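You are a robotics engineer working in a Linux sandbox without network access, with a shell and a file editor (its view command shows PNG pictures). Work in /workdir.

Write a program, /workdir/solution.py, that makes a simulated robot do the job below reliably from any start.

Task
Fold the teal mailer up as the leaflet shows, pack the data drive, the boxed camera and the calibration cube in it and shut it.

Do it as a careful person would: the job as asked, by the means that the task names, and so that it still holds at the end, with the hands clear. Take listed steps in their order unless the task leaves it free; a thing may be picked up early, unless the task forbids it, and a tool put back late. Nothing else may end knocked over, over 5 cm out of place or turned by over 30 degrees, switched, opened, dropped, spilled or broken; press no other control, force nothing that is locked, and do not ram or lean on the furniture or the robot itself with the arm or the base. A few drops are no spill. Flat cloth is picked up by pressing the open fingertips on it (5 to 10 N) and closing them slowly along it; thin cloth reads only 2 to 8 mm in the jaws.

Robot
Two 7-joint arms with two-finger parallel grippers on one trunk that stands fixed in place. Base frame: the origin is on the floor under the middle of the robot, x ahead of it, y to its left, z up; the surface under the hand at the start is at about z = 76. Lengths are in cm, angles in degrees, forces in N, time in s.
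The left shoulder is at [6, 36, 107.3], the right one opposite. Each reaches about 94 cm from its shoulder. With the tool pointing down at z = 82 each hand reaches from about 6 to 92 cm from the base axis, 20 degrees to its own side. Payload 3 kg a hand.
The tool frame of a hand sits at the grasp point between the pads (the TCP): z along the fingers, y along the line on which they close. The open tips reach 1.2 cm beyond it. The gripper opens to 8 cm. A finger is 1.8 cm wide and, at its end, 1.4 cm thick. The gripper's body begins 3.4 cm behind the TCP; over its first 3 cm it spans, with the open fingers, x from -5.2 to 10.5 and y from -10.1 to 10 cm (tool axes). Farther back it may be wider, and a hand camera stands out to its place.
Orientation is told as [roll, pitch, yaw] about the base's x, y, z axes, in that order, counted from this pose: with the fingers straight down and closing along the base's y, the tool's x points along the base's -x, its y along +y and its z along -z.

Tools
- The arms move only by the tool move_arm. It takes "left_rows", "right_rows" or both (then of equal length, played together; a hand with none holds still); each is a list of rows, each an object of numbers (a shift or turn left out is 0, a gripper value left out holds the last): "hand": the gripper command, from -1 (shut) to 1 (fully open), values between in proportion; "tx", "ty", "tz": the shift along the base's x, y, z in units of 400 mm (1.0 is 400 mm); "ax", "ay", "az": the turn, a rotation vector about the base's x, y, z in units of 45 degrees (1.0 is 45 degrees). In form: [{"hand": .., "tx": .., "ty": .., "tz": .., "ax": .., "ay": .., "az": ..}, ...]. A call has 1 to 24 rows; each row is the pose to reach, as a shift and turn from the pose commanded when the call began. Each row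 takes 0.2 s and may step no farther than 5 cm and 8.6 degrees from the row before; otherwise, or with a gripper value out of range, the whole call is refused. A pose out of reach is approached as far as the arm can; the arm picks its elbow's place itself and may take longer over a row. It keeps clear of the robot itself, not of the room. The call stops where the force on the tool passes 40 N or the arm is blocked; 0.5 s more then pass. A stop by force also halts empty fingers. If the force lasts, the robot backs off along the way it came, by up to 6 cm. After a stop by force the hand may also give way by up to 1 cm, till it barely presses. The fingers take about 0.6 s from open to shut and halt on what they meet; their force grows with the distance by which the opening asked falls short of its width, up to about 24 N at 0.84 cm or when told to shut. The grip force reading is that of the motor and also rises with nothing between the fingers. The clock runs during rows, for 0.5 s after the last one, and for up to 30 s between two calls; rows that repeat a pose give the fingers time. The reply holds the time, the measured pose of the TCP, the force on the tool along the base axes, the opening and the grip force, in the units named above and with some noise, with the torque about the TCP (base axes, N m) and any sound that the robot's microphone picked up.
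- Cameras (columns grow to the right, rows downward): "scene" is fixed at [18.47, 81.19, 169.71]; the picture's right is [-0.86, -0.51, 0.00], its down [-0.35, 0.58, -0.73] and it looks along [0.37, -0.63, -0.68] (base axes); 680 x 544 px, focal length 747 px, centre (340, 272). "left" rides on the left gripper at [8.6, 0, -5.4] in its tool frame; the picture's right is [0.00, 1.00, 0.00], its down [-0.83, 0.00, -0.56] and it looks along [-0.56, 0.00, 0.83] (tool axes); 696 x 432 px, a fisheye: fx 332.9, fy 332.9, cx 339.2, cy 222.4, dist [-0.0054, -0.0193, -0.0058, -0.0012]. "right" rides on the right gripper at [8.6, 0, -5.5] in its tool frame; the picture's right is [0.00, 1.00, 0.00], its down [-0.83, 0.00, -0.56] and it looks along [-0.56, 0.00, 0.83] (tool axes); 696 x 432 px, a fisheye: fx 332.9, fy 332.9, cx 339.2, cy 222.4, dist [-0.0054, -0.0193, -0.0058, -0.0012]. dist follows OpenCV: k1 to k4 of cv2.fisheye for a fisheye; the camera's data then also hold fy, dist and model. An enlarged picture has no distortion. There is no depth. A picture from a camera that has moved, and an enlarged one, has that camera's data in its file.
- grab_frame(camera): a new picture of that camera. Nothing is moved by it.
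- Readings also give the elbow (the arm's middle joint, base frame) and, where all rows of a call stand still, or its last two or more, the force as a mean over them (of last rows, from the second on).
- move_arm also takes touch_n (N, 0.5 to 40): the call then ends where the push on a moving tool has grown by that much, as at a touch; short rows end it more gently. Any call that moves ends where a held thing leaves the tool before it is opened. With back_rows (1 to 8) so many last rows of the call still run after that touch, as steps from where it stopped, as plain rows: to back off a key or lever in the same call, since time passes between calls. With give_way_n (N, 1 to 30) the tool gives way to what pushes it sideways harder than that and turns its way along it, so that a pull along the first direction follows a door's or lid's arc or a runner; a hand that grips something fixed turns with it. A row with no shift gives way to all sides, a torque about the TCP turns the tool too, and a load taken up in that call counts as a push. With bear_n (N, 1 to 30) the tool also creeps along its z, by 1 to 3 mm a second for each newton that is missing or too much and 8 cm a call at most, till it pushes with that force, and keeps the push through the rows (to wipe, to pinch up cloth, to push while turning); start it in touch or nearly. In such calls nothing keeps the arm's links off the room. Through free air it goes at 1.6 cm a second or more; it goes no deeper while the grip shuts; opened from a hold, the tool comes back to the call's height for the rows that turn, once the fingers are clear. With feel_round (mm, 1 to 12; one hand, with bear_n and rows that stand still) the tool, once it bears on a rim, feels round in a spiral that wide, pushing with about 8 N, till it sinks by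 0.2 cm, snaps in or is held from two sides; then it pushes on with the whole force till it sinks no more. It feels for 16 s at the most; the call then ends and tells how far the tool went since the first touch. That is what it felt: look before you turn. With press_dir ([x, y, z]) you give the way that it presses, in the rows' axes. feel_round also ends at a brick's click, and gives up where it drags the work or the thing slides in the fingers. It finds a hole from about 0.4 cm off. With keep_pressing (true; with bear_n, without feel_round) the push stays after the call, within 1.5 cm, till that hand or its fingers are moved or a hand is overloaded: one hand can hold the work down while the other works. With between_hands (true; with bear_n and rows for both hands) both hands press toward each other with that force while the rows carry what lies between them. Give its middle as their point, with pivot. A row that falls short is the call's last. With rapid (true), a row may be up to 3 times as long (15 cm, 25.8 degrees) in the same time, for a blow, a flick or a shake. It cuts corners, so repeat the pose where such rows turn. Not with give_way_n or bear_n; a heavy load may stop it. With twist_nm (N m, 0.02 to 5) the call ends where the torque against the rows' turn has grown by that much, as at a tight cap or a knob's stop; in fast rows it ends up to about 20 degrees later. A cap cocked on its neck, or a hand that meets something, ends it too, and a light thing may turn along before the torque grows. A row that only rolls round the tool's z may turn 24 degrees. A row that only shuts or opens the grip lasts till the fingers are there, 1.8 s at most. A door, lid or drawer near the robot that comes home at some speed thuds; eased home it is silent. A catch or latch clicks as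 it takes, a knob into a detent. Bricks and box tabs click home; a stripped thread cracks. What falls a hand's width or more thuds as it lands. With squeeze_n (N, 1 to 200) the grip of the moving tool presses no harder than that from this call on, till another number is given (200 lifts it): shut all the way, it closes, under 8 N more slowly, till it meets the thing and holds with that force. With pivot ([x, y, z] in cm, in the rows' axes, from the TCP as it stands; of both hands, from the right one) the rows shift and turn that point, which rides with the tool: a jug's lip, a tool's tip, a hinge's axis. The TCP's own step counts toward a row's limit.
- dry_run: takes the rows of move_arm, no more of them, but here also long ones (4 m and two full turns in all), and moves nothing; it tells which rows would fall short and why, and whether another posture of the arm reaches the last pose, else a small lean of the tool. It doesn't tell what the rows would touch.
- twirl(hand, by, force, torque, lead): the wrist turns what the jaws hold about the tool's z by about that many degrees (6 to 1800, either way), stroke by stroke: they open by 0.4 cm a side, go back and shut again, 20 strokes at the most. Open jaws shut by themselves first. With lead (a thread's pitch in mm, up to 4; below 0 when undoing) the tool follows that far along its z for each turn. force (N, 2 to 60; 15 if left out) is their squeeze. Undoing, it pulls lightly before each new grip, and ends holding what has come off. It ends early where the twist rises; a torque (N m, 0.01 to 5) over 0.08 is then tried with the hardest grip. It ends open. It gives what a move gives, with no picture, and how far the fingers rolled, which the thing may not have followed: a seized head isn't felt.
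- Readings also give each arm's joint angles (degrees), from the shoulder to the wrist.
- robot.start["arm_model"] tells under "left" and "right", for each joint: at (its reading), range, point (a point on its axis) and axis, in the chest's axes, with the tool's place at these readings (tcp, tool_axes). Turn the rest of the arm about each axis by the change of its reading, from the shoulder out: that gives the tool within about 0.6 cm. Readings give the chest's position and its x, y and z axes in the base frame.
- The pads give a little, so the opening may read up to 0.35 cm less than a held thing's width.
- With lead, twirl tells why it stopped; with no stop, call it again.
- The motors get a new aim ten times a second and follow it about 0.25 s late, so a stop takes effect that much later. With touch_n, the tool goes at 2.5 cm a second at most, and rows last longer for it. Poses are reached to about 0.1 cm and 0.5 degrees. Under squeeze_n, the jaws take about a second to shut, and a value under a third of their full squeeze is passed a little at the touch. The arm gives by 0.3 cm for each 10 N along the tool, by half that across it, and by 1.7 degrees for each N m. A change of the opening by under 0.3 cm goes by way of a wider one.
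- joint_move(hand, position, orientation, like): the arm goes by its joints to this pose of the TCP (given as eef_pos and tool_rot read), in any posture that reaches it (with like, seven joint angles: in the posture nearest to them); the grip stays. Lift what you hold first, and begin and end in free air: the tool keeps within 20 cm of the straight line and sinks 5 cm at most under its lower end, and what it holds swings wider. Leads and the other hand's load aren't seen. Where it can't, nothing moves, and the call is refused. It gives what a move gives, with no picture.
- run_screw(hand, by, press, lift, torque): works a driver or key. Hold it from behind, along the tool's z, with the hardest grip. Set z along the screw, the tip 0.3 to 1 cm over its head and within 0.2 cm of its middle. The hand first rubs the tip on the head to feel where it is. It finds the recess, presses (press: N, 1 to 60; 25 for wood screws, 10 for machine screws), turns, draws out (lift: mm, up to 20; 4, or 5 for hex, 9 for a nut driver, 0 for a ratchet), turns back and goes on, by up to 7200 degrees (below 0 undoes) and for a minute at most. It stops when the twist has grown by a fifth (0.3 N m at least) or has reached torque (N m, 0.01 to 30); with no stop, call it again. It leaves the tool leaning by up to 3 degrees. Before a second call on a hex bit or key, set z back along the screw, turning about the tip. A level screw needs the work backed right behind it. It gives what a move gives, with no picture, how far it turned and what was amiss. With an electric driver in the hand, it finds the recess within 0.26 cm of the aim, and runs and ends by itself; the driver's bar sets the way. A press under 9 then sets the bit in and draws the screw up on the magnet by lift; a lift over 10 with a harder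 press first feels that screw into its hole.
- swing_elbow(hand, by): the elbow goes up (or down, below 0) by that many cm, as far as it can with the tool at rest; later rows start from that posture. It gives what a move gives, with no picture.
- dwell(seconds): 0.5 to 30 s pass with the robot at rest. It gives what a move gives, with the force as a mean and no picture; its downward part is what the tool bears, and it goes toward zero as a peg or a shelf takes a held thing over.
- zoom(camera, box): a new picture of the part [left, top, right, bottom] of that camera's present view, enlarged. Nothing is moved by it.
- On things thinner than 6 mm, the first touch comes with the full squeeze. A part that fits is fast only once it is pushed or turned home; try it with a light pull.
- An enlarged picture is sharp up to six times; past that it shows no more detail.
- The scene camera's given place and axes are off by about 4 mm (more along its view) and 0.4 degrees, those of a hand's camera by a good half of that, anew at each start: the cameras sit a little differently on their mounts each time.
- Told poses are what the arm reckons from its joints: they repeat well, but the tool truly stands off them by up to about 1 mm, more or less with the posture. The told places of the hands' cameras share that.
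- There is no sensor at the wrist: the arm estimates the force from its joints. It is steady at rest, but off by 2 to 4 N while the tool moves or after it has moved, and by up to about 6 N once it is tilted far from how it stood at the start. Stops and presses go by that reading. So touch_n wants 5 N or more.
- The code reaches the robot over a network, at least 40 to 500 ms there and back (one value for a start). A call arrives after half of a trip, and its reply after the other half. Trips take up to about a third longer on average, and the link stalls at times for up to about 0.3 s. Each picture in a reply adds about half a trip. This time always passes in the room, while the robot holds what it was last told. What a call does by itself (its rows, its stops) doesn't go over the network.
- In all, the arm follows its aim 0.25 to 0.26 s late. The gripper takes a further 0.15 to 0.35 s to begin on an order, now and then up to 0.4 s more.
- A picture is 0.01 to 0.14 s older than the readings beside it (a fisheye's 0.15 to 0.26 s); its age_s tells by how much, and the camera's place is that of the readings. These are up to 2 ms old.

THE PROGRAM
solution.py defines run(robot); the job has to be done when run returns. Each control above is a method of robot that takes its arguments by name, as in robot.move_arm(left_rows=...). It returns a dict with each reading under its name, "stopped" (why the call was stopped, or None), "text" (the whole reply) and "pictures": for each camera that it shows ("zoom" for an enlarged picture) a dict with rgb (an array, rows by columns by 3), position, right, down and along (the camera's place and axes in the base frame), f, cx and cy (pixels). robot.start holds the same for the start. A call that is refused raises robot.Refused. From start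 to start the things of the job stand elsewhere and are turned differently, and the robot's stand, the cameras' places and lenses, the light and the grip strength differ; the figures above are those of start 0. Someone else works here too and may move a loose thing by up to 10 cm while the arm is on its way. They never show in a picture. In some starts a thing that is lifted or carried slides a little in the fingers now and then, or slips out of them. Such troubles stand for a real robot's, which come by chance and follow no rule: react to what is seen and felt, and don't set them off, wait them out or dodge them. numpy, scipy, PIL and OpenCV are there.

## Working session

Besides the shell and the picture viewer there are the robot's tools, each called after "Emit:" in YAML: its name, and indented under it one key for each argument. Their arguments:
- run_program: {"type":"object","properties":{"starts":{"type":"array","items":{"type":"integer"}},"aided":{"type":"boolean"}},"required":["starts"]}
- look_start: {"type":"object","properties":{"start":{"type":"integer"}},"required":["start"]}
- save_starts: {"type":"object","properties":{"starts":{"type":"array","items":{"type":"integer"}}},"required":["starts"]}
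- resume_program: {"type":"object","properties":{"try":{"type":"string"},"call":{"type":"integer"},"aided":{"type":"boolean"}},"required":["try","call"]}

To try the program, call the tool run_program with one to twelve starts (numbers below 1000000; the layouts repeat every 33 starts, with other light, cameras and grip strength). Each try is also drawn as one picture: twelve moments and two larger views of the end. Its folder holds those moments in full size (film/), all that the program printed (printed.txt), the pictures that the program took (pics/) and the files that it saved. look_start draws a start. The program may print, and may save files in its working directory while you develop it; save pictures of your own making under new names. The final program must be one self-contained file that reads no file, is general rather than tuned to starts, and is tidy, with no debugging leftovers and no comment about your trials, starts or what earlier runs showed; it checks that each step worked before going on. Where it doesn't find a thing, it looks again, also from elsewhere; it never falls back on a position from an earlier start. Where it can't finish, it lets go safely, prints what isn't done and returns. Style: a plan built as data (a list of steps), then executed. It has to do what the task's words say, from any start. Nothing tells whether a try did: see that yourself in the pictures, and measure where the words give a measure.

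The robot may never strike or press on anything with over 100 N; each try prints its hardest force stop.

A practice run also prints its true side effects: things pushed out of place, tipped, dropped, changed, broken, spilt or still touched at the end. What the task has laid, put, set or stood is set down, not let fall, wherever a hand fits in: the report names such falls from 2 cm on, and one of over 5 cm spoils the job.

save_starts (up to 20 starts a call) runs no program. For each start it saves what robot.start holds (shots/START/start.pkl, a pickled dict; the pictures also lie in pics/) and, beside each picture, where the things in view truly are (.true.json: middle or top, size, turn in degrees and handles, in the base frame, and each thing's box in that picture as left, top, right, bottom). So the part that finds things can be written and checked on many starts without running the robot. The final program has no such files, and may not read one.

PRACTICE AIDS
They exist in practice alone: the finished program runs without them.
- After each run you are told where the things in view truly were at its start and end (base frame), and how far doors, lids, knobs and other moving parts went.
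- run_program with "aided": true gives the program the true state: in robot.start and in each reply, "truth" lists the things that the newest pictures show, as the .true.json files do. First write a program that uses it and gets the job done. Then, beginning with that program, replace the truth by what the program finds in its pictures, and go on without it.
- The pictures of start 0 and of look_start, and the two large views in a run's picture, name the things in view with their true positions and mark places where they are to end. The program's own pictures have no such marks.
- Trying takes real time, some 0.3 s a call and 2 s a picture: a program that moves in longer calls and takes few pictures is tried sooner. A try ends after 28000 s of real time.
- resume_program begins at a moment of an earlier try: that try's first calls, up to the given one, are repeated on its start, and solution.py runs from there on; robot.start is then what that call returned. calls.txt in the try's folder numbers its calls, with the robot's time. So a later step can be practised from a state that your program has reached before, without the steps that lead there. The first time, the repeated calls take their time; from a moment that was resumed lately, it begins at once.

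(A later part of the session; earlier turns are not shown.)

```bash
cd /workdir/dev; ls -la; cat b.sh; cat p0_geo.py
```

```text
total 152
drwxr-xr-x 2 agent agent  4096 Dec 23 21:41 .
drwxr-xr-x 8 agent agent  4096 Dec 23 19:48 ..
-rw-r--r-- 1 agent agent  3880 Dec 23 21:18 aid.py
-rwxr-xr-x 1 agent agent   128 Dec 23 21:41 b.sh
-rw-r--r-- 1 agent agent   866 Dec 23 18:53 e1.py
-rw-r--r-- 1 agent agent  1356 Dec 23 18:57 e2.py
-rw-r--r-- 1 agent agent  1062 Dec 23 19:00 e3.py
-rw-r--r-- 1 agent agent  1693 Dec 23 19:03 e4.py
-rw-r--r-- 1 agent agent  1428 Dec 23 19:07 e4b.py
-rw-r--r-- 1 agent agent  1090 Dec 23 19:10 e5.py
-rw-r--r-- 1 agent agent  1696 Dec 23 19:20 e6.py
-rw-r--r-- 1 agent agent   684 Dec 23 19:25 e7.py
-rw-r--r-- 1 agent agent  1258 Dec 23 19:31 e8.py
-rw-r--r-- 1 agent agent  2248 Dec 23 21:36 emu.py
-rw-r--r-- 1 agent agent   534 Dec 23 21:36 k1.py
-rw-r--r-- 1 agent agent  2706 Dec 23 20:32 kin.py
-rw-r--r-- 1 agent agent   935 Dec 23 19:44 lay.py
-rw-r--r-- 1 agent agent  4390 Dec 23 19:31 lib0.py
-rw-r--r-- 1 agent agent  1434 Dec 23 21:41 model.py
-rw-r--r-- 1 agent agent   396 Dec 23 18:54 mont.py
-rw-r--r-- 1 agent agent  5156 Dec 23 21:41 p0_geo.py
-rw-r--r-- 1 agent agent  9204 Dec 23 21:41 p1_arm.py
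-rw-r--r-- 1 agent agent  1122 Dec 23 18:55 rect.py
-rw-r--r-- 1 agent agent 12380 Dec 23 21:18 s1.py
-rw-r--r-- 1 agent agent  5802 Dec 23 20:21 s1_old.py
-rw-r--r-- 1 agent agent   202 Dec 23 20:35 t1.py
-rw-r--r-- 1 agent agent   359 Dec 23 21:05 t2.py
-rw-r--r-- 1 agent agent  1495 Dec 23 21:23 t3.py
-rw-r--r-- 1 agent agent  3712 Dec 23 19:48 view.py
-rw-r--r-- 1 agent agent  1005 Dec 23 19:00 xl.py
#!/bin/bash
cd /workdir/dev; cat p0_geo.py model.py p1_arm.py aid.py "$@" > ../solution.py; python -m py_compile ../solution.py
import math

import cv2
import numpy as np
from scipy import ndimage, optimize
from scipy.spatial.transform import Rotation

LEFT, RIGHT = 1, -1
NAME = {LEFT: "left", RIGHT: "right"}
TABLE = 76.0


class Trouble(Exception):
    """A step has not done what it should."""


# ---------------------------------------------------------------- geometry

def vec(*x):
    return np.array(x, float)


def sin(deg):
    return math.sin(math.radians(deg))


def cos(deg):
    return math.cos(math.radians(deg))


def shift(*xyz):
    pose = np.eye(4)
    pose[:3, 3] = xyz
    return pose


def turn(axis, deg, about=(0, 0, 0)):
    pose = np.eye(4)
    pose[:3, :3] = Rotation.from_rotvec(np.multiply(axis, deg), degrees=True).as_matrix()
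    pose[:3, 3] = about - pose[:3, :3] @ about
    return pose


def rx(deg):
    return turn((1, 0, 0), deg)


def ry(deg):
    return turn((0, 1, 0), deg)


def rz(deg):
    return turn((0, 0, 1), deg)


def apply(pose, points):
    return np.asarray(points, float) @ pose[:3, :3].T + pose[:3, 3]


def inv(pose):
    return np.linalg.inv(pose)


def rotvec(a, b):
    """The turn that takes pose a to pose b, in degrees about the base's axes."""
    return Rotation.from_matrix(b[:3, :3] @ a[:3, :3].T).as_rotvec(degrees=True)


def heading(pose):
    return math.degrees(math.atan2(pose[1, 0], pose[0, 0]))


def wrap(deg, period=360):
    return (deg + period / 2) % period - period / 2


def sweep(first, last, step):
    """Values from first (left out) to last, no farther apart than step."""
    return np.linspace(first, last, max(1, math.ceil(abs(last - first) / step)) + 1)[1:]


# ---------------------------------------------------------------- the mailer
# Mailer axes: origin on the table under the middle of the base, u towards the
# lid, v to the left, w up.  Outlines are those of the flat blank, in cm.

CARD = 0.3
HINGE_U, HINGE_V = 5.65, 9.33        # creases round the base
WALL = 5.78                          # height of a wall above its crease
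EAR_V, WING_V = 8.99, 8.16           # creases of the ears and the wings
LID_U, TUCK_U = 11.46, 22.4          # creases of the lid and the tuck
TOP_V, INNER_V, END_V = 15.13, 15.8, 21.4


def mirrored(half):
    return half + [(u, -v) for u, v in reversed(half)]


def make_panels():
    """name -> (parent, a point on the crease, the crease's axis, outline)"""
    notch = [(-11.43 + 1.05 * cos(a), 1.05 * sin(a)) for a in (15, 50, 90)]
    panels = {
        "base": (None, (0, 0), (0, 0, 0), mirrored([(-HINGE_U, HINGE_V), (HINGE_U, HINGE_V)])),
        "front": ("base", (-HINGE_U, 0), (0, 1, 0), mirrored(notch + [(-11.43, EAR_V), (-HINGE_U, EAR_V)])),
        "back": ("base", (HINGE_U, 0), (0, -1, 0), mirrored([(HINGE_U, EAR_V), (LID_U, EAR_V)])),
        "lid": ("back", (LID_U, 0), (0, -1, 0), mirrored([(LID_U, WING_V), (TUCK_U, WING_V)])),
        "tuck": ("lid", (TUCK_U, 0), (0, -1, 0),
                 mirrored([(TUCK_U, 7.7), (25.5, 7.7), (26.5, 7.43), (27.23, 6.7), (27.5, 5.7)])),
    }
    ear = [(11.2, EAR_V), (11.05, 11.7), (9.6, 14.2), (6.3, 14.2), (5.95, 13.8), (5.95, EAR_V)]
    wing = [(21.6, WING_V), (20.0, 13.07), (16.4, 13.07), (14.2, 11.8), (12.7, 10.2), (11.8, 8.6), (11.8, WING_V)]
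    for s in (LEFT, RIGHT):
        for name, parent, v, outline in (
                ("front ear", "front", EAR_V, [(-u, v) for u, v in ear]),
                ("back ear", "back", EAR_V, ear),
                ("wing", "lid", WING_V, wing),
                ("outer", "base", HINGE_V, [(-5.77, HINGE_V), (-5.77, TOP_V), (5.77, TOP_V), (5.77, HINGE_V)]),
                ("top", ("outer", s), TOP_V, [(-5.4, TOP_V), (-5.4, INNER_V), (5.4, INNER_V), (5.4, TOP_V)]),
                ("inner", ("top", s), INNER_V, [(-5.4, INNER_V), (-5.07, END_V), (5.07, END_V), (5.4, INNER_V)])):
            panels[name, s] = (parent, (0, s * v), (s, 0, 0), [(a, s * b) for a, b in outline])
    return panels


PANELS = make_panels()


def unfold(angles):
    """For each panel, the pose that carries it from the flat blank to its place at these crease angles."""
    poses = {}
    for name, (parent, point, axis, _) in PANELS.items():
        own = turn(axis, angles.get(name, 0.0), vec(*point, CARD / 2))
        poses[name] = own if parent is None else poses[parent] @ own
    return poses


# ---------------------------------------------------------------- the hands

DOWN = np.diag([-1.0, 1.0, -1.0, 1.0])
TIP = 1.2            # from the grasp point to the fingertips
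FINGER = 1.4         # a finger's thickness
HALF_PAD = 0.88      # half of a finger's width
OPEN = 8.0


def along_u(side, lean=0.0, tilt=0.0):
    """Jaws closing along u, camera outward; lean is outward, tilt is towards the lid."""
    return ry(tilt) @ rx(-side * lean) @ rz(-90 * side) @ DOWN


def along_v(side, lean=0.0, tilt=0.0, yaw=0.0):
    """Jaws closing along v, camera towards the robot unless turned by yaw."""
    return ry(tilt) @ rx(-side * lean) @ rz(yaw) @ DOWN


def put(attitude, point, own=(0, 0, TIP)):
    """The tool pose with this attitude that brings the tool's own point to the given point."""
    return shift(*point) @ attitude @ shift(*-vec(*own))
```

```bash
cd /workdir/dev; cat p1_arm.py; cat aid.py
```

```text
class Linkage:
    """The joints of one arm, to foresee the postures that a path takes it through."""

    SEEDS = [(*upper, wrist) for wrist in (-130, -20, 80) for upper in (
        (45, 25, -25, 120, 35, 40), (20, 20, 0, 120, 0, 45), (-5, 30, 30, 120, -20, 45),
        (-25, 45, 55, 120, -45, 45), (-40, 70, 75, 115, -70, 60))]

    def __init__(self, model, chest):
        self.chest = vec(*chest)
        self.axes = np.array([a / np.linalg.norm(a) for a in np.array(model["axis"])])
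        self.points, self.at = np.array(model["point"]), np.array(model["at"])
        self.low, self.high = np.array(model["range"]).T
        self.tool = shift(*model["tcp"])
        self.tool[:3, :3] = np.transpose(model["tool_axes"])

    def forward(self, joints):
        """The tool's pose, a point on each joint and each joint's axis."""
        pose, points, axes = shift(*self.chest), [], []
        for axis, point, angle in zip(self.axes, self.points, np.radians(joints - self.at)):
            points.append(pose[:3, :3] @ point + pose[:3, 3])
            axes.append(pose[:3, :3] @ axis)
            pose[:3, :3] = pose[:3, :3] @ cv2.Rodrigues(axis * angle)[0]
            pose[:3, 3] = points[-1] - pose[:3, :3] @ point
        return pose @ self.tool, np.array(points), np.array(axes)

    def follow(self, joints, goal, rounds=2):
        """The joints after the least motion that takes the tool to a goal near by."""
        for _ in range(rounds):
            pose, points, axes = self.forward(joints)
            rates = np.vstack([np.cross(axes, pose[:3, 3] - points).T / 100, axes.T])
            miss = np.r_[(goal - pose)[:3, 3] / 100, cv2.Rodrigues(goal[:3, :3] @ pose[:3, :3].T)[0].ravel()]
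            change = np.degrees(rates.T @ np.linalg.solve(rates @ rates.T + 1e-4 * np.eye(6), miss))
            joints = np.clip(joints + change * min(1, 20 / (abs(change).max() + 1e-9)), self.low, self.high)
        return joints

    def balls(self, joints):
        """Centres and radii of balls that fill the arm from the elbow on."""
        pose, points, _ = self.forward(joints)
        chain = [points[3], points[4], apply(pose, (0, 0, -22)), apply(pose, (0, 0, -13))]
        centres = np.vstack([np.linspace(a, b, n, endpoint=False) for a, b, n in zip(chain, chain[1:], (8, 2, 2))]
                            + [apply(pose, [(0, 0, -13), (0, -8, -7), (0, 0, -7), (0, 8, -7), (9, 0, -6)])])
        return centres, np.r_[[7.0] * 8, 6.0, 6.0, 5.5, 5.0, 4.5, 2.5, 2.5, 2.5, 2.0]

    def strain(self, joints, goal, other):
        """How near a posture is to each of the arm's limits: 0 is easy, 1 is at the limit."""
        pose, points, _ = self.forward(joints)
        centres, radii = self.balls(joints)
        apart = np.linalg.norm(centres[:, None] - other[0], axis=2) - radii[:, None] - other[1]
        return np.maximum(0, vec(
            np.linalg.norm((goal - pose)[:3, 3]) * 4,
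            1 - min((joints - self.low).min(), (self.high - joints).min()) / 20,
            1 - joints[5] / 25,
            1 - apart[:13].min() / 12,
            1 - (np.hypot(*points[3][:2]) - 20) / 15,
            1 - (centres[:12, 2] - radii[:12] - TABLE).min() / 6))

    def best_start(self, path, other, now):
        """The posture at the path's first pose from which the arm follows the path most easily."""
        trials = []
        for seed in [now] + self.SEEDS:
            start = self.follow(vec(*seed), path[0], 16)
            if any(abs(start - known).max() < 8 for _, known in trials):
                continue
            joints, worst = start, 0
            for pose in path:
                joints = self.follow(joints, pose)
                worst = np.maximum(worst, self.strain(joints, pose, other))
                if worst.max() > 3:
                    break
            trials.append(((worst ** 2).sum() + 0.001 * abs(start - now).max(), start))
        return min(trials, key=lambda trial: trial[0])

class Arms:
    """Both arms: turns poses into rows and keeps track of what was last commanded."""

    def __init__(self, robot):
        self.robot = robot
        self.reading = robot.start
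        self.aim = {side: self.pose(side) for side in NAME}
        self.gap = {side: min(OPEN, self.width(side)) for side in NAME}
        self.links = {side: Linkage(MODEL[NAME[side]], robot.start["chest position"]) for side in NAME}

    def pose(self, side):
        roll, pitch, yaw = self.reading[NAME[side] + "_tool_rot"]
        return shift(*self.reading[NAME[side] + "_eef_pos"]) @ rz(yaw) @ ry(pitch) @ rx(roll) @ DOWN

    def force(self, side):
        return vec(*self.reading[NAME[side] + "_contact_force"])

    def joints(self, side):
        return vec(*self.reading[NAME[side] + "_joint angles"])

    def heard(self, sound):
        return sum(line.count(sound) for line in self.reading["text"].splitlines() if line.startswith("heard"))

    def width(self, side):
        return self.reading[NAME[side] + "_grip_width"]

    def note(self, reply):
        self.reading = reply
        return reply

    @staticmethod
    def track(pose, gap, stops, step, swing):
        """Rows (pose, opening) through the stops; a stop is a pose or a pair of pose and opening."""
        rows = []
        for stop in stops:
            goal, goal_gap = stop if isinstance(stop, tuple) else (stop, gap)
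            move, spin = goal[:3, 3] - pose[:3, 3], rotvec(pose, goal)
            count = max(1, math.ceil(max(np.linalg.norm(move) / step, np.linalg.norm(spin) / swing) - 1e-6))
            for k in np.arange(1, count + 1) / count:
                rows.append((shift(*(k * move)) @ turn(spin, k, pose[:3, 3]) @ pose, goal_gap))
            pose, gap = goal, goal_gap
        return rows

    def play(self, paths, step=4.0, swing=8.0, **options):
        """Moves the hands through their stops; tells whether they got to the end unstopped."""
        tracks = {side: self.track(self.aim[side], self.gap[side], stops, step, swing) for side, stops in paths.items()}
        length = max(map(len, tracks.values()))
        for rows in tracks.values():
            rows += rows[-1:] * (length - len(rows))
        for first in range(0, length, 24):
            call = {}
            for side, rows in tracks.items():
                start, call[NAME[side] + "_rows"] = self.aim[side], []
                for pose, gap in rows[first:first + 24]:
                    values = (*(pose[:3, 3] - start[:3, 3]) / 40, *rotvec(start, pose) / 45, gap / 4 - 1)
                    call[NAME[side] + "_rows"].append(
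                        dict(zip(("tx", "ty", "tz", "ax", "ay", "az", "hand"), map(float, values))))
                    self.aim[side], self.gap[side] = pose, gap
            self.spy.pending = {side: [p for p, _ in rows[first:first + 24]] for side, rows in tracks.items()}  # DEV
            reply = self.note(self.robot.move_arm(**call, **options))
            short = any(np.linalg.norm((self.pose(side) - self.aim[side])[:3, 3])
                        > 0.8 + 0.04 * np.linalg.norm(self.force(side)) for side in paths)
            if reply["stopped"] or short or "bear_n" in options:
                for side in paths:
                    self.aim[side] = self.pose(side)
                if reply["stopped"] or "bear_n" not in options:
                    return False
        return True

    def move(self, side, *stops, **options):
        self.move_both({side: stops}, **options)

    def move_both(self, paths, **options):
        if not self.play(paths, **options):
            reasons = [line for line in self.reading["text"].splitlines() if "reach" in line]
            raise Trouble(self.reading["stopped"] or " ".join(reasons) or "an arm did not get where it was sent")

    def touch(self, side, goal, force=6.0, step=0.3):
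        """Goes towards the goal till the hand meets something; tells whether it did."""
        self.play({side: [goal]}, step=step, touch_n=force)
        return bool(self.reading["stopped"])

    def bear(self, side, force, **options):
        """Presses down and keeps doing so."""
        self.play({side: [self.aim[side]] * 3}, bear_n=force, keep_pressing=True, press_dir=[0, 0, -1], **options)

    def jaws(self, side, gap, **options):
        self.move(side, (self.aim[side], gap), **options)
        return self.width(side)

    def prepare(self, side, start, stops):
        """Goes through free air to the start, in the posture that suits the stops to come."""
        path = [start] + [pose for pose, _ in self.track(start, 0, stops, 6, 12)]
        cost, joints = self.links[side].best_start(path, self.links[-side].balls(self.joints(-side)), self.joints(side))
        angles = Rotation.from_matrix((start @ inv(DOWN))[:3, :3]).as_euler("xyz", degrees=True)
        self.spy.plan = (cost, joints)  # DEV
        self.note(self.robot.joint_move(hand=NAME[side], position=start[:3, 3].tolist(),
                                        orientation=angles.tolist(), like=joints.tolist()))
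        self.aim[side] = self.pose(side)
        if self.reading["stopped"]:
            raise Trouble(self.reading["stopped"])

    def wait(self, seconds):
        self.note(self.robot.dwell(seconds=seconds))


import pickle
np.set_printoptions(precision=2, suppress=True, linewidth=170)
TN = {'front': 'front wall', 'back': 'back wall', 'lid': 'lid', 'tuck': 'tuck'}
for _s in (1, -1):
    for _k, _n in (('front ear', 'front ear'), ('back ear', 'back ear'), ('wing', 'lid wing'), ('outer', 'outer wall'), ('top', 'wall top'), ('inner', 'inner wall')):
        TN[_k, _s] = NAME[_s] + ' ' + _n
SHORT = {k: (k[0].upper() if isinstance(k, str) else 'LR'[k[1] < 0] + ''.join(w[0] for w in k[0].split())) for k in TN}
SHORT['lid'] = 'Lid'
PIV = {'front ear': -8.62, 'back ear': 8.62, 'wing': 16.78}
class Aid:
    """dev only: truth bookkeeping"""
    def __init__(s, arms):
        s.arms = arms; s.T = {}; s.ang = {}; s.snaps = []; s.frame = np.eye(4); s.seen = []; s.n = 0; s.pending = None; s.tag = ''
        s.log = [(None, {h: (vec(*arms.reading[NAME[h] + '_joint angles']), vec(*arms.reading[NAME[h] + '_elbow'])) for h in NAME}, s.frame, '')]
        arms.spy = s
        old = arms.note
        def note(r):
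            s.take(r); s.n += 1
            s.log.append((s.pending, {h: (vec(*r[NAME[h] + '_joint angles']), vec(*r[NAME[h] + '_elbow'])) for h in NAME}, s.frame, s.tag)); s.pending = None
            if r.get('stopped') and 'as was asked' not in r['stopped']: print('STOP', r['stopped'][:160])
            for l in r['text'].split('\n'):
                if any(w in l.lower() for w in ('sound', 'click', 'heard', 'thud', 'left the')): print('  SND', s.n, l[:120])
            return old(r)
        arms.note = note; s.take(arms.robot.start)
    def take(s, r):
        if 'truth' not in r: return
        s.seen = {t['name']: t for t in r['truth']}; s.T.update(s.seen)
        for k, n in TN.items():
            for t in r['truth']:
                if t['name'] == 'teal mailer ' + n or (k == 'tuck' and 'tuck' in t['name']): s.ang[k] = t.get('now', 0); s.seen[k] = t
    def fit(s):
        if 'teal mailer' not in s.seen: return s.frame
        m = s.T['teal mailer']; P = unfold(s.ang); a = []; b = []
        for k, (par, pt, ax, _) in PANELS.items():
            if k in s.seen and (par == 'base' or abs(s.ang.get(par, 0)) < 0.3 and abs(P[par][2, 2] - 1) < 1e-4):
                a.append((PIV.get(k[0], pt[0]), pt[1])); b.append(s.seen[k]['pivot'][:2])
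        yaw = m['yaw'] + 90; c = vec(*m['centre'][:2])
        if 'front' in s.seen or 'back' in s.seen or len(a) >= 2:
            if len(a) >= 2:
                a = np.array(a); b = np.array(b); da = a - a.mean(0); db = b - b.mean(0)
                yaw = math.degrees(math.atan2((da[:, 0] * db[:, 1] - da[:, 1] * db[:, 0]).sum(), (da * db).sum()))
            c = np.mean(b, 0) - rz(yaw)[:2, :2] @ np.mean(a, 0)
        s.frame = shift(*c, 76.0) @ rz(yaw)
        return s.frame
    def st(s, tag, *sides, frame=None):
        F = s.fit(); G = F if frame is None else frame; out = f'#{s.n} ' + tag
        for h in sides:
            out += f" {'LR'[h<0]}{apply(inv(G), s.arms.pose(h)[:3,3])} F{(G[:3,:3].T@s.arms.force(h)).round(0)} g{s.arms.width(h):.1f} e{s.arms.reading[NAME[h] + '_elbow'][1]:.0f}"
        out += ' | ' + ' '.join(f"{SHORT[k]}{'=' if k in s.seen else '?'}{s.ang[k]:.0f}" for k in TN if abs(s.ang.get(k, 0)) > 2.4 and not ('ear' in k[0] and 84 < s.ang[k] < 97))
        if frame is not None and 'teal mailer' in s.seen:
            d = inv(frame) @ F; out += f" | d{d[0,3]:.2f},{d[1,3]:.2f},{heading(d):.1f}"
        t = s.seen.get('teal mailer', {}).get('tilt')
        if t: out += f' tilt{t}'
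        snd = [l for l in s.arms.reading['text'].split('\n') if 'sound' in l.lower() or 'click' in l.lower()]
        print(out)
        s.snaps.append((tag, F, dict(s.ang), {h: (s.arms.pose(h), s.arms.width(h)) for h in NAME}, {k: v for k, v in s.T.items() if 'foot_top_z' in v}))
        s.tag = tag; pickle.dump(s.snaps, open('snaps.pkl', 'wb')); pickle.dump(s.log, open('log.pkl', 'wb'))
```

```bash
cd /workdir/dev; cat s1.py; cat t2.py
```

```text
class Job:
    def __init__(self, robot):
        self.arms = Arms(robot); self.aid = Aid(self.arms); self.frame = self.aid.fit()
    def st(self, tag, *sides): self.aid.st(tag, *sides, frame=self.frame)
    def look(self): self.frame = self.aid.fit() if "teal mailer" in self.aid.seen else self.frame
    def ang(self, k): return self.aid.ang.get(k, 0)
    def world(self, stops):
        return [(self.frame @ s[0], s[1]) if isinstance(s, tuple) else self.frame @ s for s in stops]
    def go(self, side, *stops, **kw): self.arms.move(side, *self.world(stops), **kw)
    def go2(self, paths, **kw): self.arms.move_both({s: self.world(p) for s, p in paths.items()}, **kw)
    def at(self, side): return inv(self.frame) @ self.arms.aim[side]
    def touch(self, side, *d, **kw): return self.arms.touch(side, self.frame @ shift(*d) @ self.at(side), **kw)
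    def press(self, side, attitude, u, v, force=20):
        low = HALF_PAD * abs(attitude[2, 0])
        self.go(side, put(attitude, (u, v, CARD + low + 0.8)))
        if not self.touch(side, 0, 0, -1.4, force=8): raise Trouble('no card under the hand')
        self.arms.bear(side, force)
    def lift(self, side, dz=4.0):
        self.arms.aim[side] = self.arms.pose(side)
        self.arms.play({side: [shift(0, 0, min(dz, 2)) @ self.arms.aim[side]]}, step=1)
        self.arms.aim[side] = self.arms.pose(side)
        if dz > 2: self.arms.move(side, shift(0, 0, dz - 2) @ self.arms.aim[side])

    def lowest(self, side, pose=None):
        pose = inv(self.frame) @ self.arms.pose(side) if pose is None else pose
        reach = self.arms.gap[side] / 2 + FINGER
        return min(apply(pose, (x, y, TIP))[2] for x in (-HALF_PAD, HALF_PAD) for y in (-reach, reach))

    def lift_flap(self, side, att, edge, inward, radius, force, last, inset=3.0, gap=0.0):
        """Lifts a flap that lies flat by friction on its cut edge."""
        s = side
        corners = [att[:3, :3] @ vec(x, y, TIP) for x in (-HALF_PAD, HALF_PAD) for y in (-gap / 2 - FINGER, gap / 2 + FINGER)]
        lead = max(c @ inward for c in corners); low = min(c[2] for c in corners)
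        spot = lambda d, w: shift(*(edge + (d - lead) * inward + vec(0, 0, w - low))) @ att
        self.go(s, (spot(inset, 6), gap), spot(inset, 0.8))
        if not self.touch(s, 0, 0, -1.0, force=6, step=0.15): raise Trouble('no card')
        floor = self.lowest(s) - CARD
        w = floor + 0.09
        self.go(s, spot(inset, 1.2), spot(-0.7, 1.2), spot(-0.7, w + 0.3), step=2)
        d, base, log = -0.5, None, ''
        while True:
            self.go(s, *[spot(d, w)] * 3)
            push = -inward @ self.frame[:3, :3].T @ self.arms.force(s)
            base = push if base is None else base
            clear = self.lowest(s) - floor
            log += f' [{d:.1f} {push:.1f} {clear:.2f}]'
            if push - base > force - 3: break
            w += 0.4 * (0.08 - clear)
            d += 0.2
            if d > 1.5: raise Trouble('missed the edge')
        d += (force - push + base) / 14
        print('edge', log)
        arc = lambda a, r=radius: spot(d + radius - (r - 0.3 * sin(a)) * cos(a), w + (r - 0.3 * sin(a)) * sin(a))
        step = 60 / radius
        self.go(s, arc(0), arc(0), *[arc(a) for a in sweep(0, 20, step)]); self.st('a20', s, -s)
        self.go(s, *[arc(a) for a in sweep(20, last, step)]); self.st('last', s, -s)
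        return arc

    def reach(self, side, pose):
        pose = self.frame @ pose; z = pose[:3, 2]
        d = pose[:3, 3] - 20.7 * z - vec(6, 36 * side, 107.3); r = d - (d @ z) * z
        return 71.8 - np.linalg.norm(d - 8.8 * r / np.linalg.norm(r))

    def park(self, side):
        return put(along_u(side, 10), (-2, side * 27, 22))

    def tip_base(self):
        s = LEFT if self.reach(RIGHT, put(along_u(RIGHT, 25), (14.2, -4, 0.6))) > 1.5 else RIGHT
        self.near = s
        v, R = s * 2.8, 11.43 + HINGE_U
        lean = 15 if s == LEFT else 22
        att = along_u(s, lean); hold = along_u(-s, 25)
        self.go2({s: [(put(att, (-12, s * 16, 16)), 0.0)], -s: [(put(hold, (12, -s * 10, 14)), OPEN)]})
        self.press(-s, hold, 14.2, -s * (3 if s == LEFT else 5), 18); self.st('hold', -s)
        arc = self.lift_flap(s, att, vec(-11.43, v, 0), vec(1, 0, 0), R, 7, 60)
        self.go(s, arc(59, R + 1.5), step=1); self.st('rel', s)
        hinge = vec(HINGE_U, 0, CARD / 2); top = 66
        def hook(b, gap=OPEN):
            return put(along_u(s, lean, -24), apply(turn((0, 1, 0), b, hinge), (-11.43, v, 0)), (0, -s * gap / 2, TIP - 2.2))
        self.go(s, (shift(-3, 0, 4) @ hook(45), OPEN), shift(-2.5, 0, 4) @ hook(12), shift(-1, 0, 0) @ hook(12), hook(12), step=2); self.st('hook', s)
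        self.go(s, *[hook(b) for b in sweep(12, top, 4)]); self.st('top', s, -s)
        self.go(s, *[(hook(top, g), g) for g in sweep(OPEN, 1.0, 0.5)], (hook(top, 0.3), 0.0))
        self.arms.jaws(s, 0); self.st('pinch', s)
        def carry(b, f):
            """Base at b, front wall folded by f."""
            return turn((0, 1, 0), b, hinge) @ turn((0, 1, 0), f, vec(-HINGE_U, 0, CARD / 2)) @ turn((0, 1, 0), -top, hinge) @ hook(top, 0.3)
        self.arms.wait(8)
        self.go(s, *[carry(b, (top - b) * 1.4) for b in sweep(top, top - 20, 3)]); self.st('mid', s)
        self.lift(-s, 2); self.go(-s, put(hold, (14, -s * 18, 12)), self.park(-s)); self.st('off', s)
        self.go(s, *[carry(b, 90 - b * 62 / (top - 20)) for b in sweep(top - 20, 0, 3)]); self.st('b0', s)

    def drag(self, goal):
        s = self.near
        grip = shift(0, 0, 0.3) @ self.at(s); self.frame = goal
        self.go(s, grip, step=1.0, swing=2.5); self.st('drag', s)
        self.go(s, shift(0, 0, -0.3) @ grip)
        self.arms.jaws(s, 8); self.lift(s, 8); self.go2({s: [self.park(s)], -s: [self.park(-s)]}); self.st('free')

    def hold_chain(self, side):
        att = along_u(side, 8)
        self.go(side, (put(att, (0, side * 19, 14)), OPEN)); self.press(side, att, 0, side * 18.2, 20); self.st('hold', side)

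    def push_pose(self, s, end, radius, v, a, tilt=0.0, inset=1.9):
        """Open jaws along u whose trailing finger bears from outside on the front (end -1) or back wall at angle a."""
        r, drop = (radius, 1.9) if a < 90 else (radius - inset, 0.0)
        point = (end * (HINGE_U + r * cos(a) + 0.15 * sin(a)), v, 0.15 + r * sin(a) - 0.15 * cos(a) - drop)
        return put(along_u(s, 8, tilt), point, (0, end * s * OPEN / 2, TIP))

    def front_wall(self):
        s = LEFT
        def at(a):
            r = np.interp(a, (90, 120, 160), (4.3, 5.2, 3.2))
            return self.push_pose(s, -1, WALL, -3.5, a, inset=WALL - r)
        self.go(s, (shift(0, 0, 7) @ at(30), OPEN), at(30), step=3)
        self.go(s, *[at(a) for a in sweep(30, 126, 6)]); self.st('f126', s, -s)
        self.go(s, *[at(a) for a in sweep(126, 159, 4)]); self.st('f159', s, -s)
        self.arms.wait(8)
        self.go(s, *[at(a) for a in sweep(159, 70, 8)]); self.lift(s, 5); self.st('rel', s)

    def back_wall(self):
        s, R = LEFT, 21.85
        at = lambda a, inset=1.9: self.push_pose(s, 1, R, -1, a, np.interp(a, (112, 142, 160), (0, 38, 20)), inset)
        self.go(s, put(along_u(s, 8), (5, 3, 20)), shift(0, 0, 8) @ at(20), at(20), step=3)
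        out = [at(a) for a in sweep(20, 142, 4)]
        slide = [at(142, x) for x in sweep(1.9, R - 4.4, 1.2)]
        press = [at(a, R - 4.4) for a in sweep(142, 156, 2)]
        self.go(s, *out); self.st('b142', s)
        self.go(s, *slide); self.st('slid', s, -s)
        self.go(s, *press); self.st('press', s, -s)
        self.arms.wait(8)
        self.go(s, *(out[12:] + slide + press)[::-1]); self.lift(s, 5); self.st('rel', s)
        self.go(s, put(along_u(s), (8, 14, 28)), self.park(s))

    def ear(self, s, end, last=160):
        """end: -1 front, 1 back"""
        wall = 'back' if end > 0 else 'front'
        hinge = apply(unfold({wall: min(90, self.ang(wall) + 3)})[wall], (end * (HINGE_U + (3.3 if end > 0 else 1)), s * EAR_V, CARD / 2))
        hinge[2] = 0
        def at(a):
            out, normal = vec(-end * sin(a), s * cos(a), 0), vec(end * cos(a), s * sin(a), 0)
            if end > 0:
                past = np.interp(a, (90, 125), (0, 1))
                att = rz(s * min(a, 90)) @ along_u(s, np.interp(a, (0, 90, 150), (18, 20, 22)))
                return put(att, hinge + (3.0 + 1.3 * past) * out + 0.15 * normal + vec(0, 0, 3.0), (-HALF_PAD, s * OPEN / 2, TIP)), OPEN
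            corner = np.interp(a, (80, 100), (-HALF_PAD, HALF_PAD))
            return put(along_v(s, 18), hinge + np.interp(a, (0, 80, 100, 130), (3.6, 4.6, 3.4, 4.3)) * out + 0.15 * normal + vec(0, 0, 1.6), (corner, -s * FINGER, TIP)), 0.0
        first = min(0, self.ang((wall + ' ear', s))) - 16
        p, g = at(first)
        self.go(s, (shift(0, s * 3, 7) @ p, g)); self.arms.raise_elbow(s)
        self.go(s, shift(0, s * 3, 0) @ p, p, step=3)
        for a, b in ((first, 60), (60, 110), (110, last)):
            self.go(s, *[at(x) for x in sweep(a, b, 6)]); self.st(f'e{b}', s)
        self.arms.wait(5)
        self.go(s, *[at(x) for x in sweep(last, 110, 10)])
        self.go(s, shift(-1 if end > 0 else 0, 0, 7) @ self.at(s))
        self.go(s, put(along_v(s), (-4, s * 16, 14))); self.st('rel')

    def restore(self, s):
        at = lambda a: self.push_pose(s, 1, 21.85, s * 1.0, a)
        first = self.ang('back') - 9
        self.go(s, (self.park(s), OPEN), put(along_u(s, 8), (8, s * 14, 30)), shift(0, 0, 7) @ at(first), at(first))
        self.go(s, *[at(a) for a in sweep(first, 98, 4)]); self.st('r98', s)
        self.go(s, *[at(a) for a in sweep(98, 80, 4)]); self.lift(s, 5)
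        self.go(s, put(along_u(s), (8, s * 14, 28)), self.park(s)); self.st('restored')

    def unhold(self, s):
        self.lift(s, 10); self.go(s, self.park(s))

    def ears(self):
        for s in (LEFT, RIGHT):
            if s == RIGHT: self.unhold(RIGHT); self.go(LEFT, self.park(LEFT)); self.look(); self.hold_chain(LEFT)
            self.look(); self.ear(s, 1); self.look(); self.ear(s, -1)
        self.restore(RIGHT); self.unhold(LEFT)

    def side_wall(self, s):
        self.look()
        grip = put(along_u(-s, 15, -1.5), (-HINGE_U - 0.1, -s * 7.0, 3.3))
        self.go(-s, (shift(0, 0, 7) @ grip, 4.0), grip); self.arms.jaws(-s, 0); self.st('grip', -s)
        u = -1.0; att = along_v(s, 0, -5)
        self.go(s, (put(along_v(s), (u, s * 24, 14)), 0.0))
        arc = self.lift_flap(s, att, vec(u, s * END_V, 0), vec(0, -s, 0), END_V - HINGE_V, 5.5, 46)
        self.go(s, shift(0, s * 4.0, 0) @ arc(46), step=2); self.st('rel', s)
        def outer(a, gap):
            r = 12.0; lag = np.interp(a, (3, 25, 60, 76), (0.5, 0.8, 1.1, 1.9))
            return put(att, (u, s * (HINGE_V + r * cos(a) + 0.15 * sin(a)), 0.15 + r * sin(a) - lag), (0, -s * (gap / 2 + FINGER), TIP))
        self.go(s, shift(0, s * 0.8, 4) @ outer(3, 0), shift(0, s * 0.8, 0) @ outer(3, 0), outer(3, 0), step=2); self.st('low', s)
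        self.go(s, *[outer(a, 0) for a in sweep(3, 62, 4)]); self.st('o62', s)
        gap = 5.2
        self.arms.jaws(s, gap); self.st('open', s)
        self.go(s, *[outer(a, gap) for a in sweep(74, 90, 5)]); self.st('up', s)
        def over(a):
            r = np.interp(a, (0, 70, 90), (4.3, 5.2, 6.0))
            return put(att, (u, s * (HINGE_V - r * sin(a) + 0.15 * cos(a)), 5.95 + r * cos(a) + 0.15 * sin(a)), (0, -s * (gap / 2 + FINGER), TIP))
        self.go(s, *[over(a) for a in sweep(0, 90, 6)]); self.st('over', s)
        def down(a):
            r = np.interp(a, (0, 45, 70, 90), (3.95, 4.3, 3.5, 3.0)); v = 8.66 - r * cos(a) - 0.15 * sin(a); g = 9.48 + 0.3 * cos(a) - v
            return put(att, (u, s * v, 5.95 - r * sin(a) + 0.15 * cos(a)), (0, -s * g / 2, TIP)), g
        for a, b in ((0, 45), (45, 70), (70, 90)):
            self.go(s, *[down(x) for x in sweep(a, b, 5)]); self.st(f'd{b}', s)
        self.arms.jaws(s, 0); self.st('shut', s)
        self.touch(s, 0, 0, -0.8, force=8, step=0.1); self.st('seat', s)
        self.arms.jaws(s, 3); self.lift(s, 5); self.st('rel', s)
        self.go(s, (put(along_v(s), (0.5, s * 9.0, 7)), 0.0)); self.touch(s, 0, 0, -1.5, force=12); self.st('top', s)
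        self.lift(s, 5); self.st('rel', s)
        self.arms.jaws(-s, 4); self.lift(-s, 8)
        self.go2({s: [self.park(s)], -s: [self.park(-s)]}); self.st('done')
def run(robot):
    j = Job(robot)
    try:
        j.frame = shift(55.4, 7.3, 76) @ rz(-0.6); j.aid.ang.update({'front': 78, 'back': 75})
        j.arms.bear(LEFT, 20); j.look(); j.restore(RIGHT); j.unhold(LEFT)
        j.side_wall(LEFT); j.side_wall(RIGHT)
    except (Trouble, robot.Refused) as e: print('TROUBLE', str(e)[-250:]); j.st('end', LEFT, RIGHT)
```

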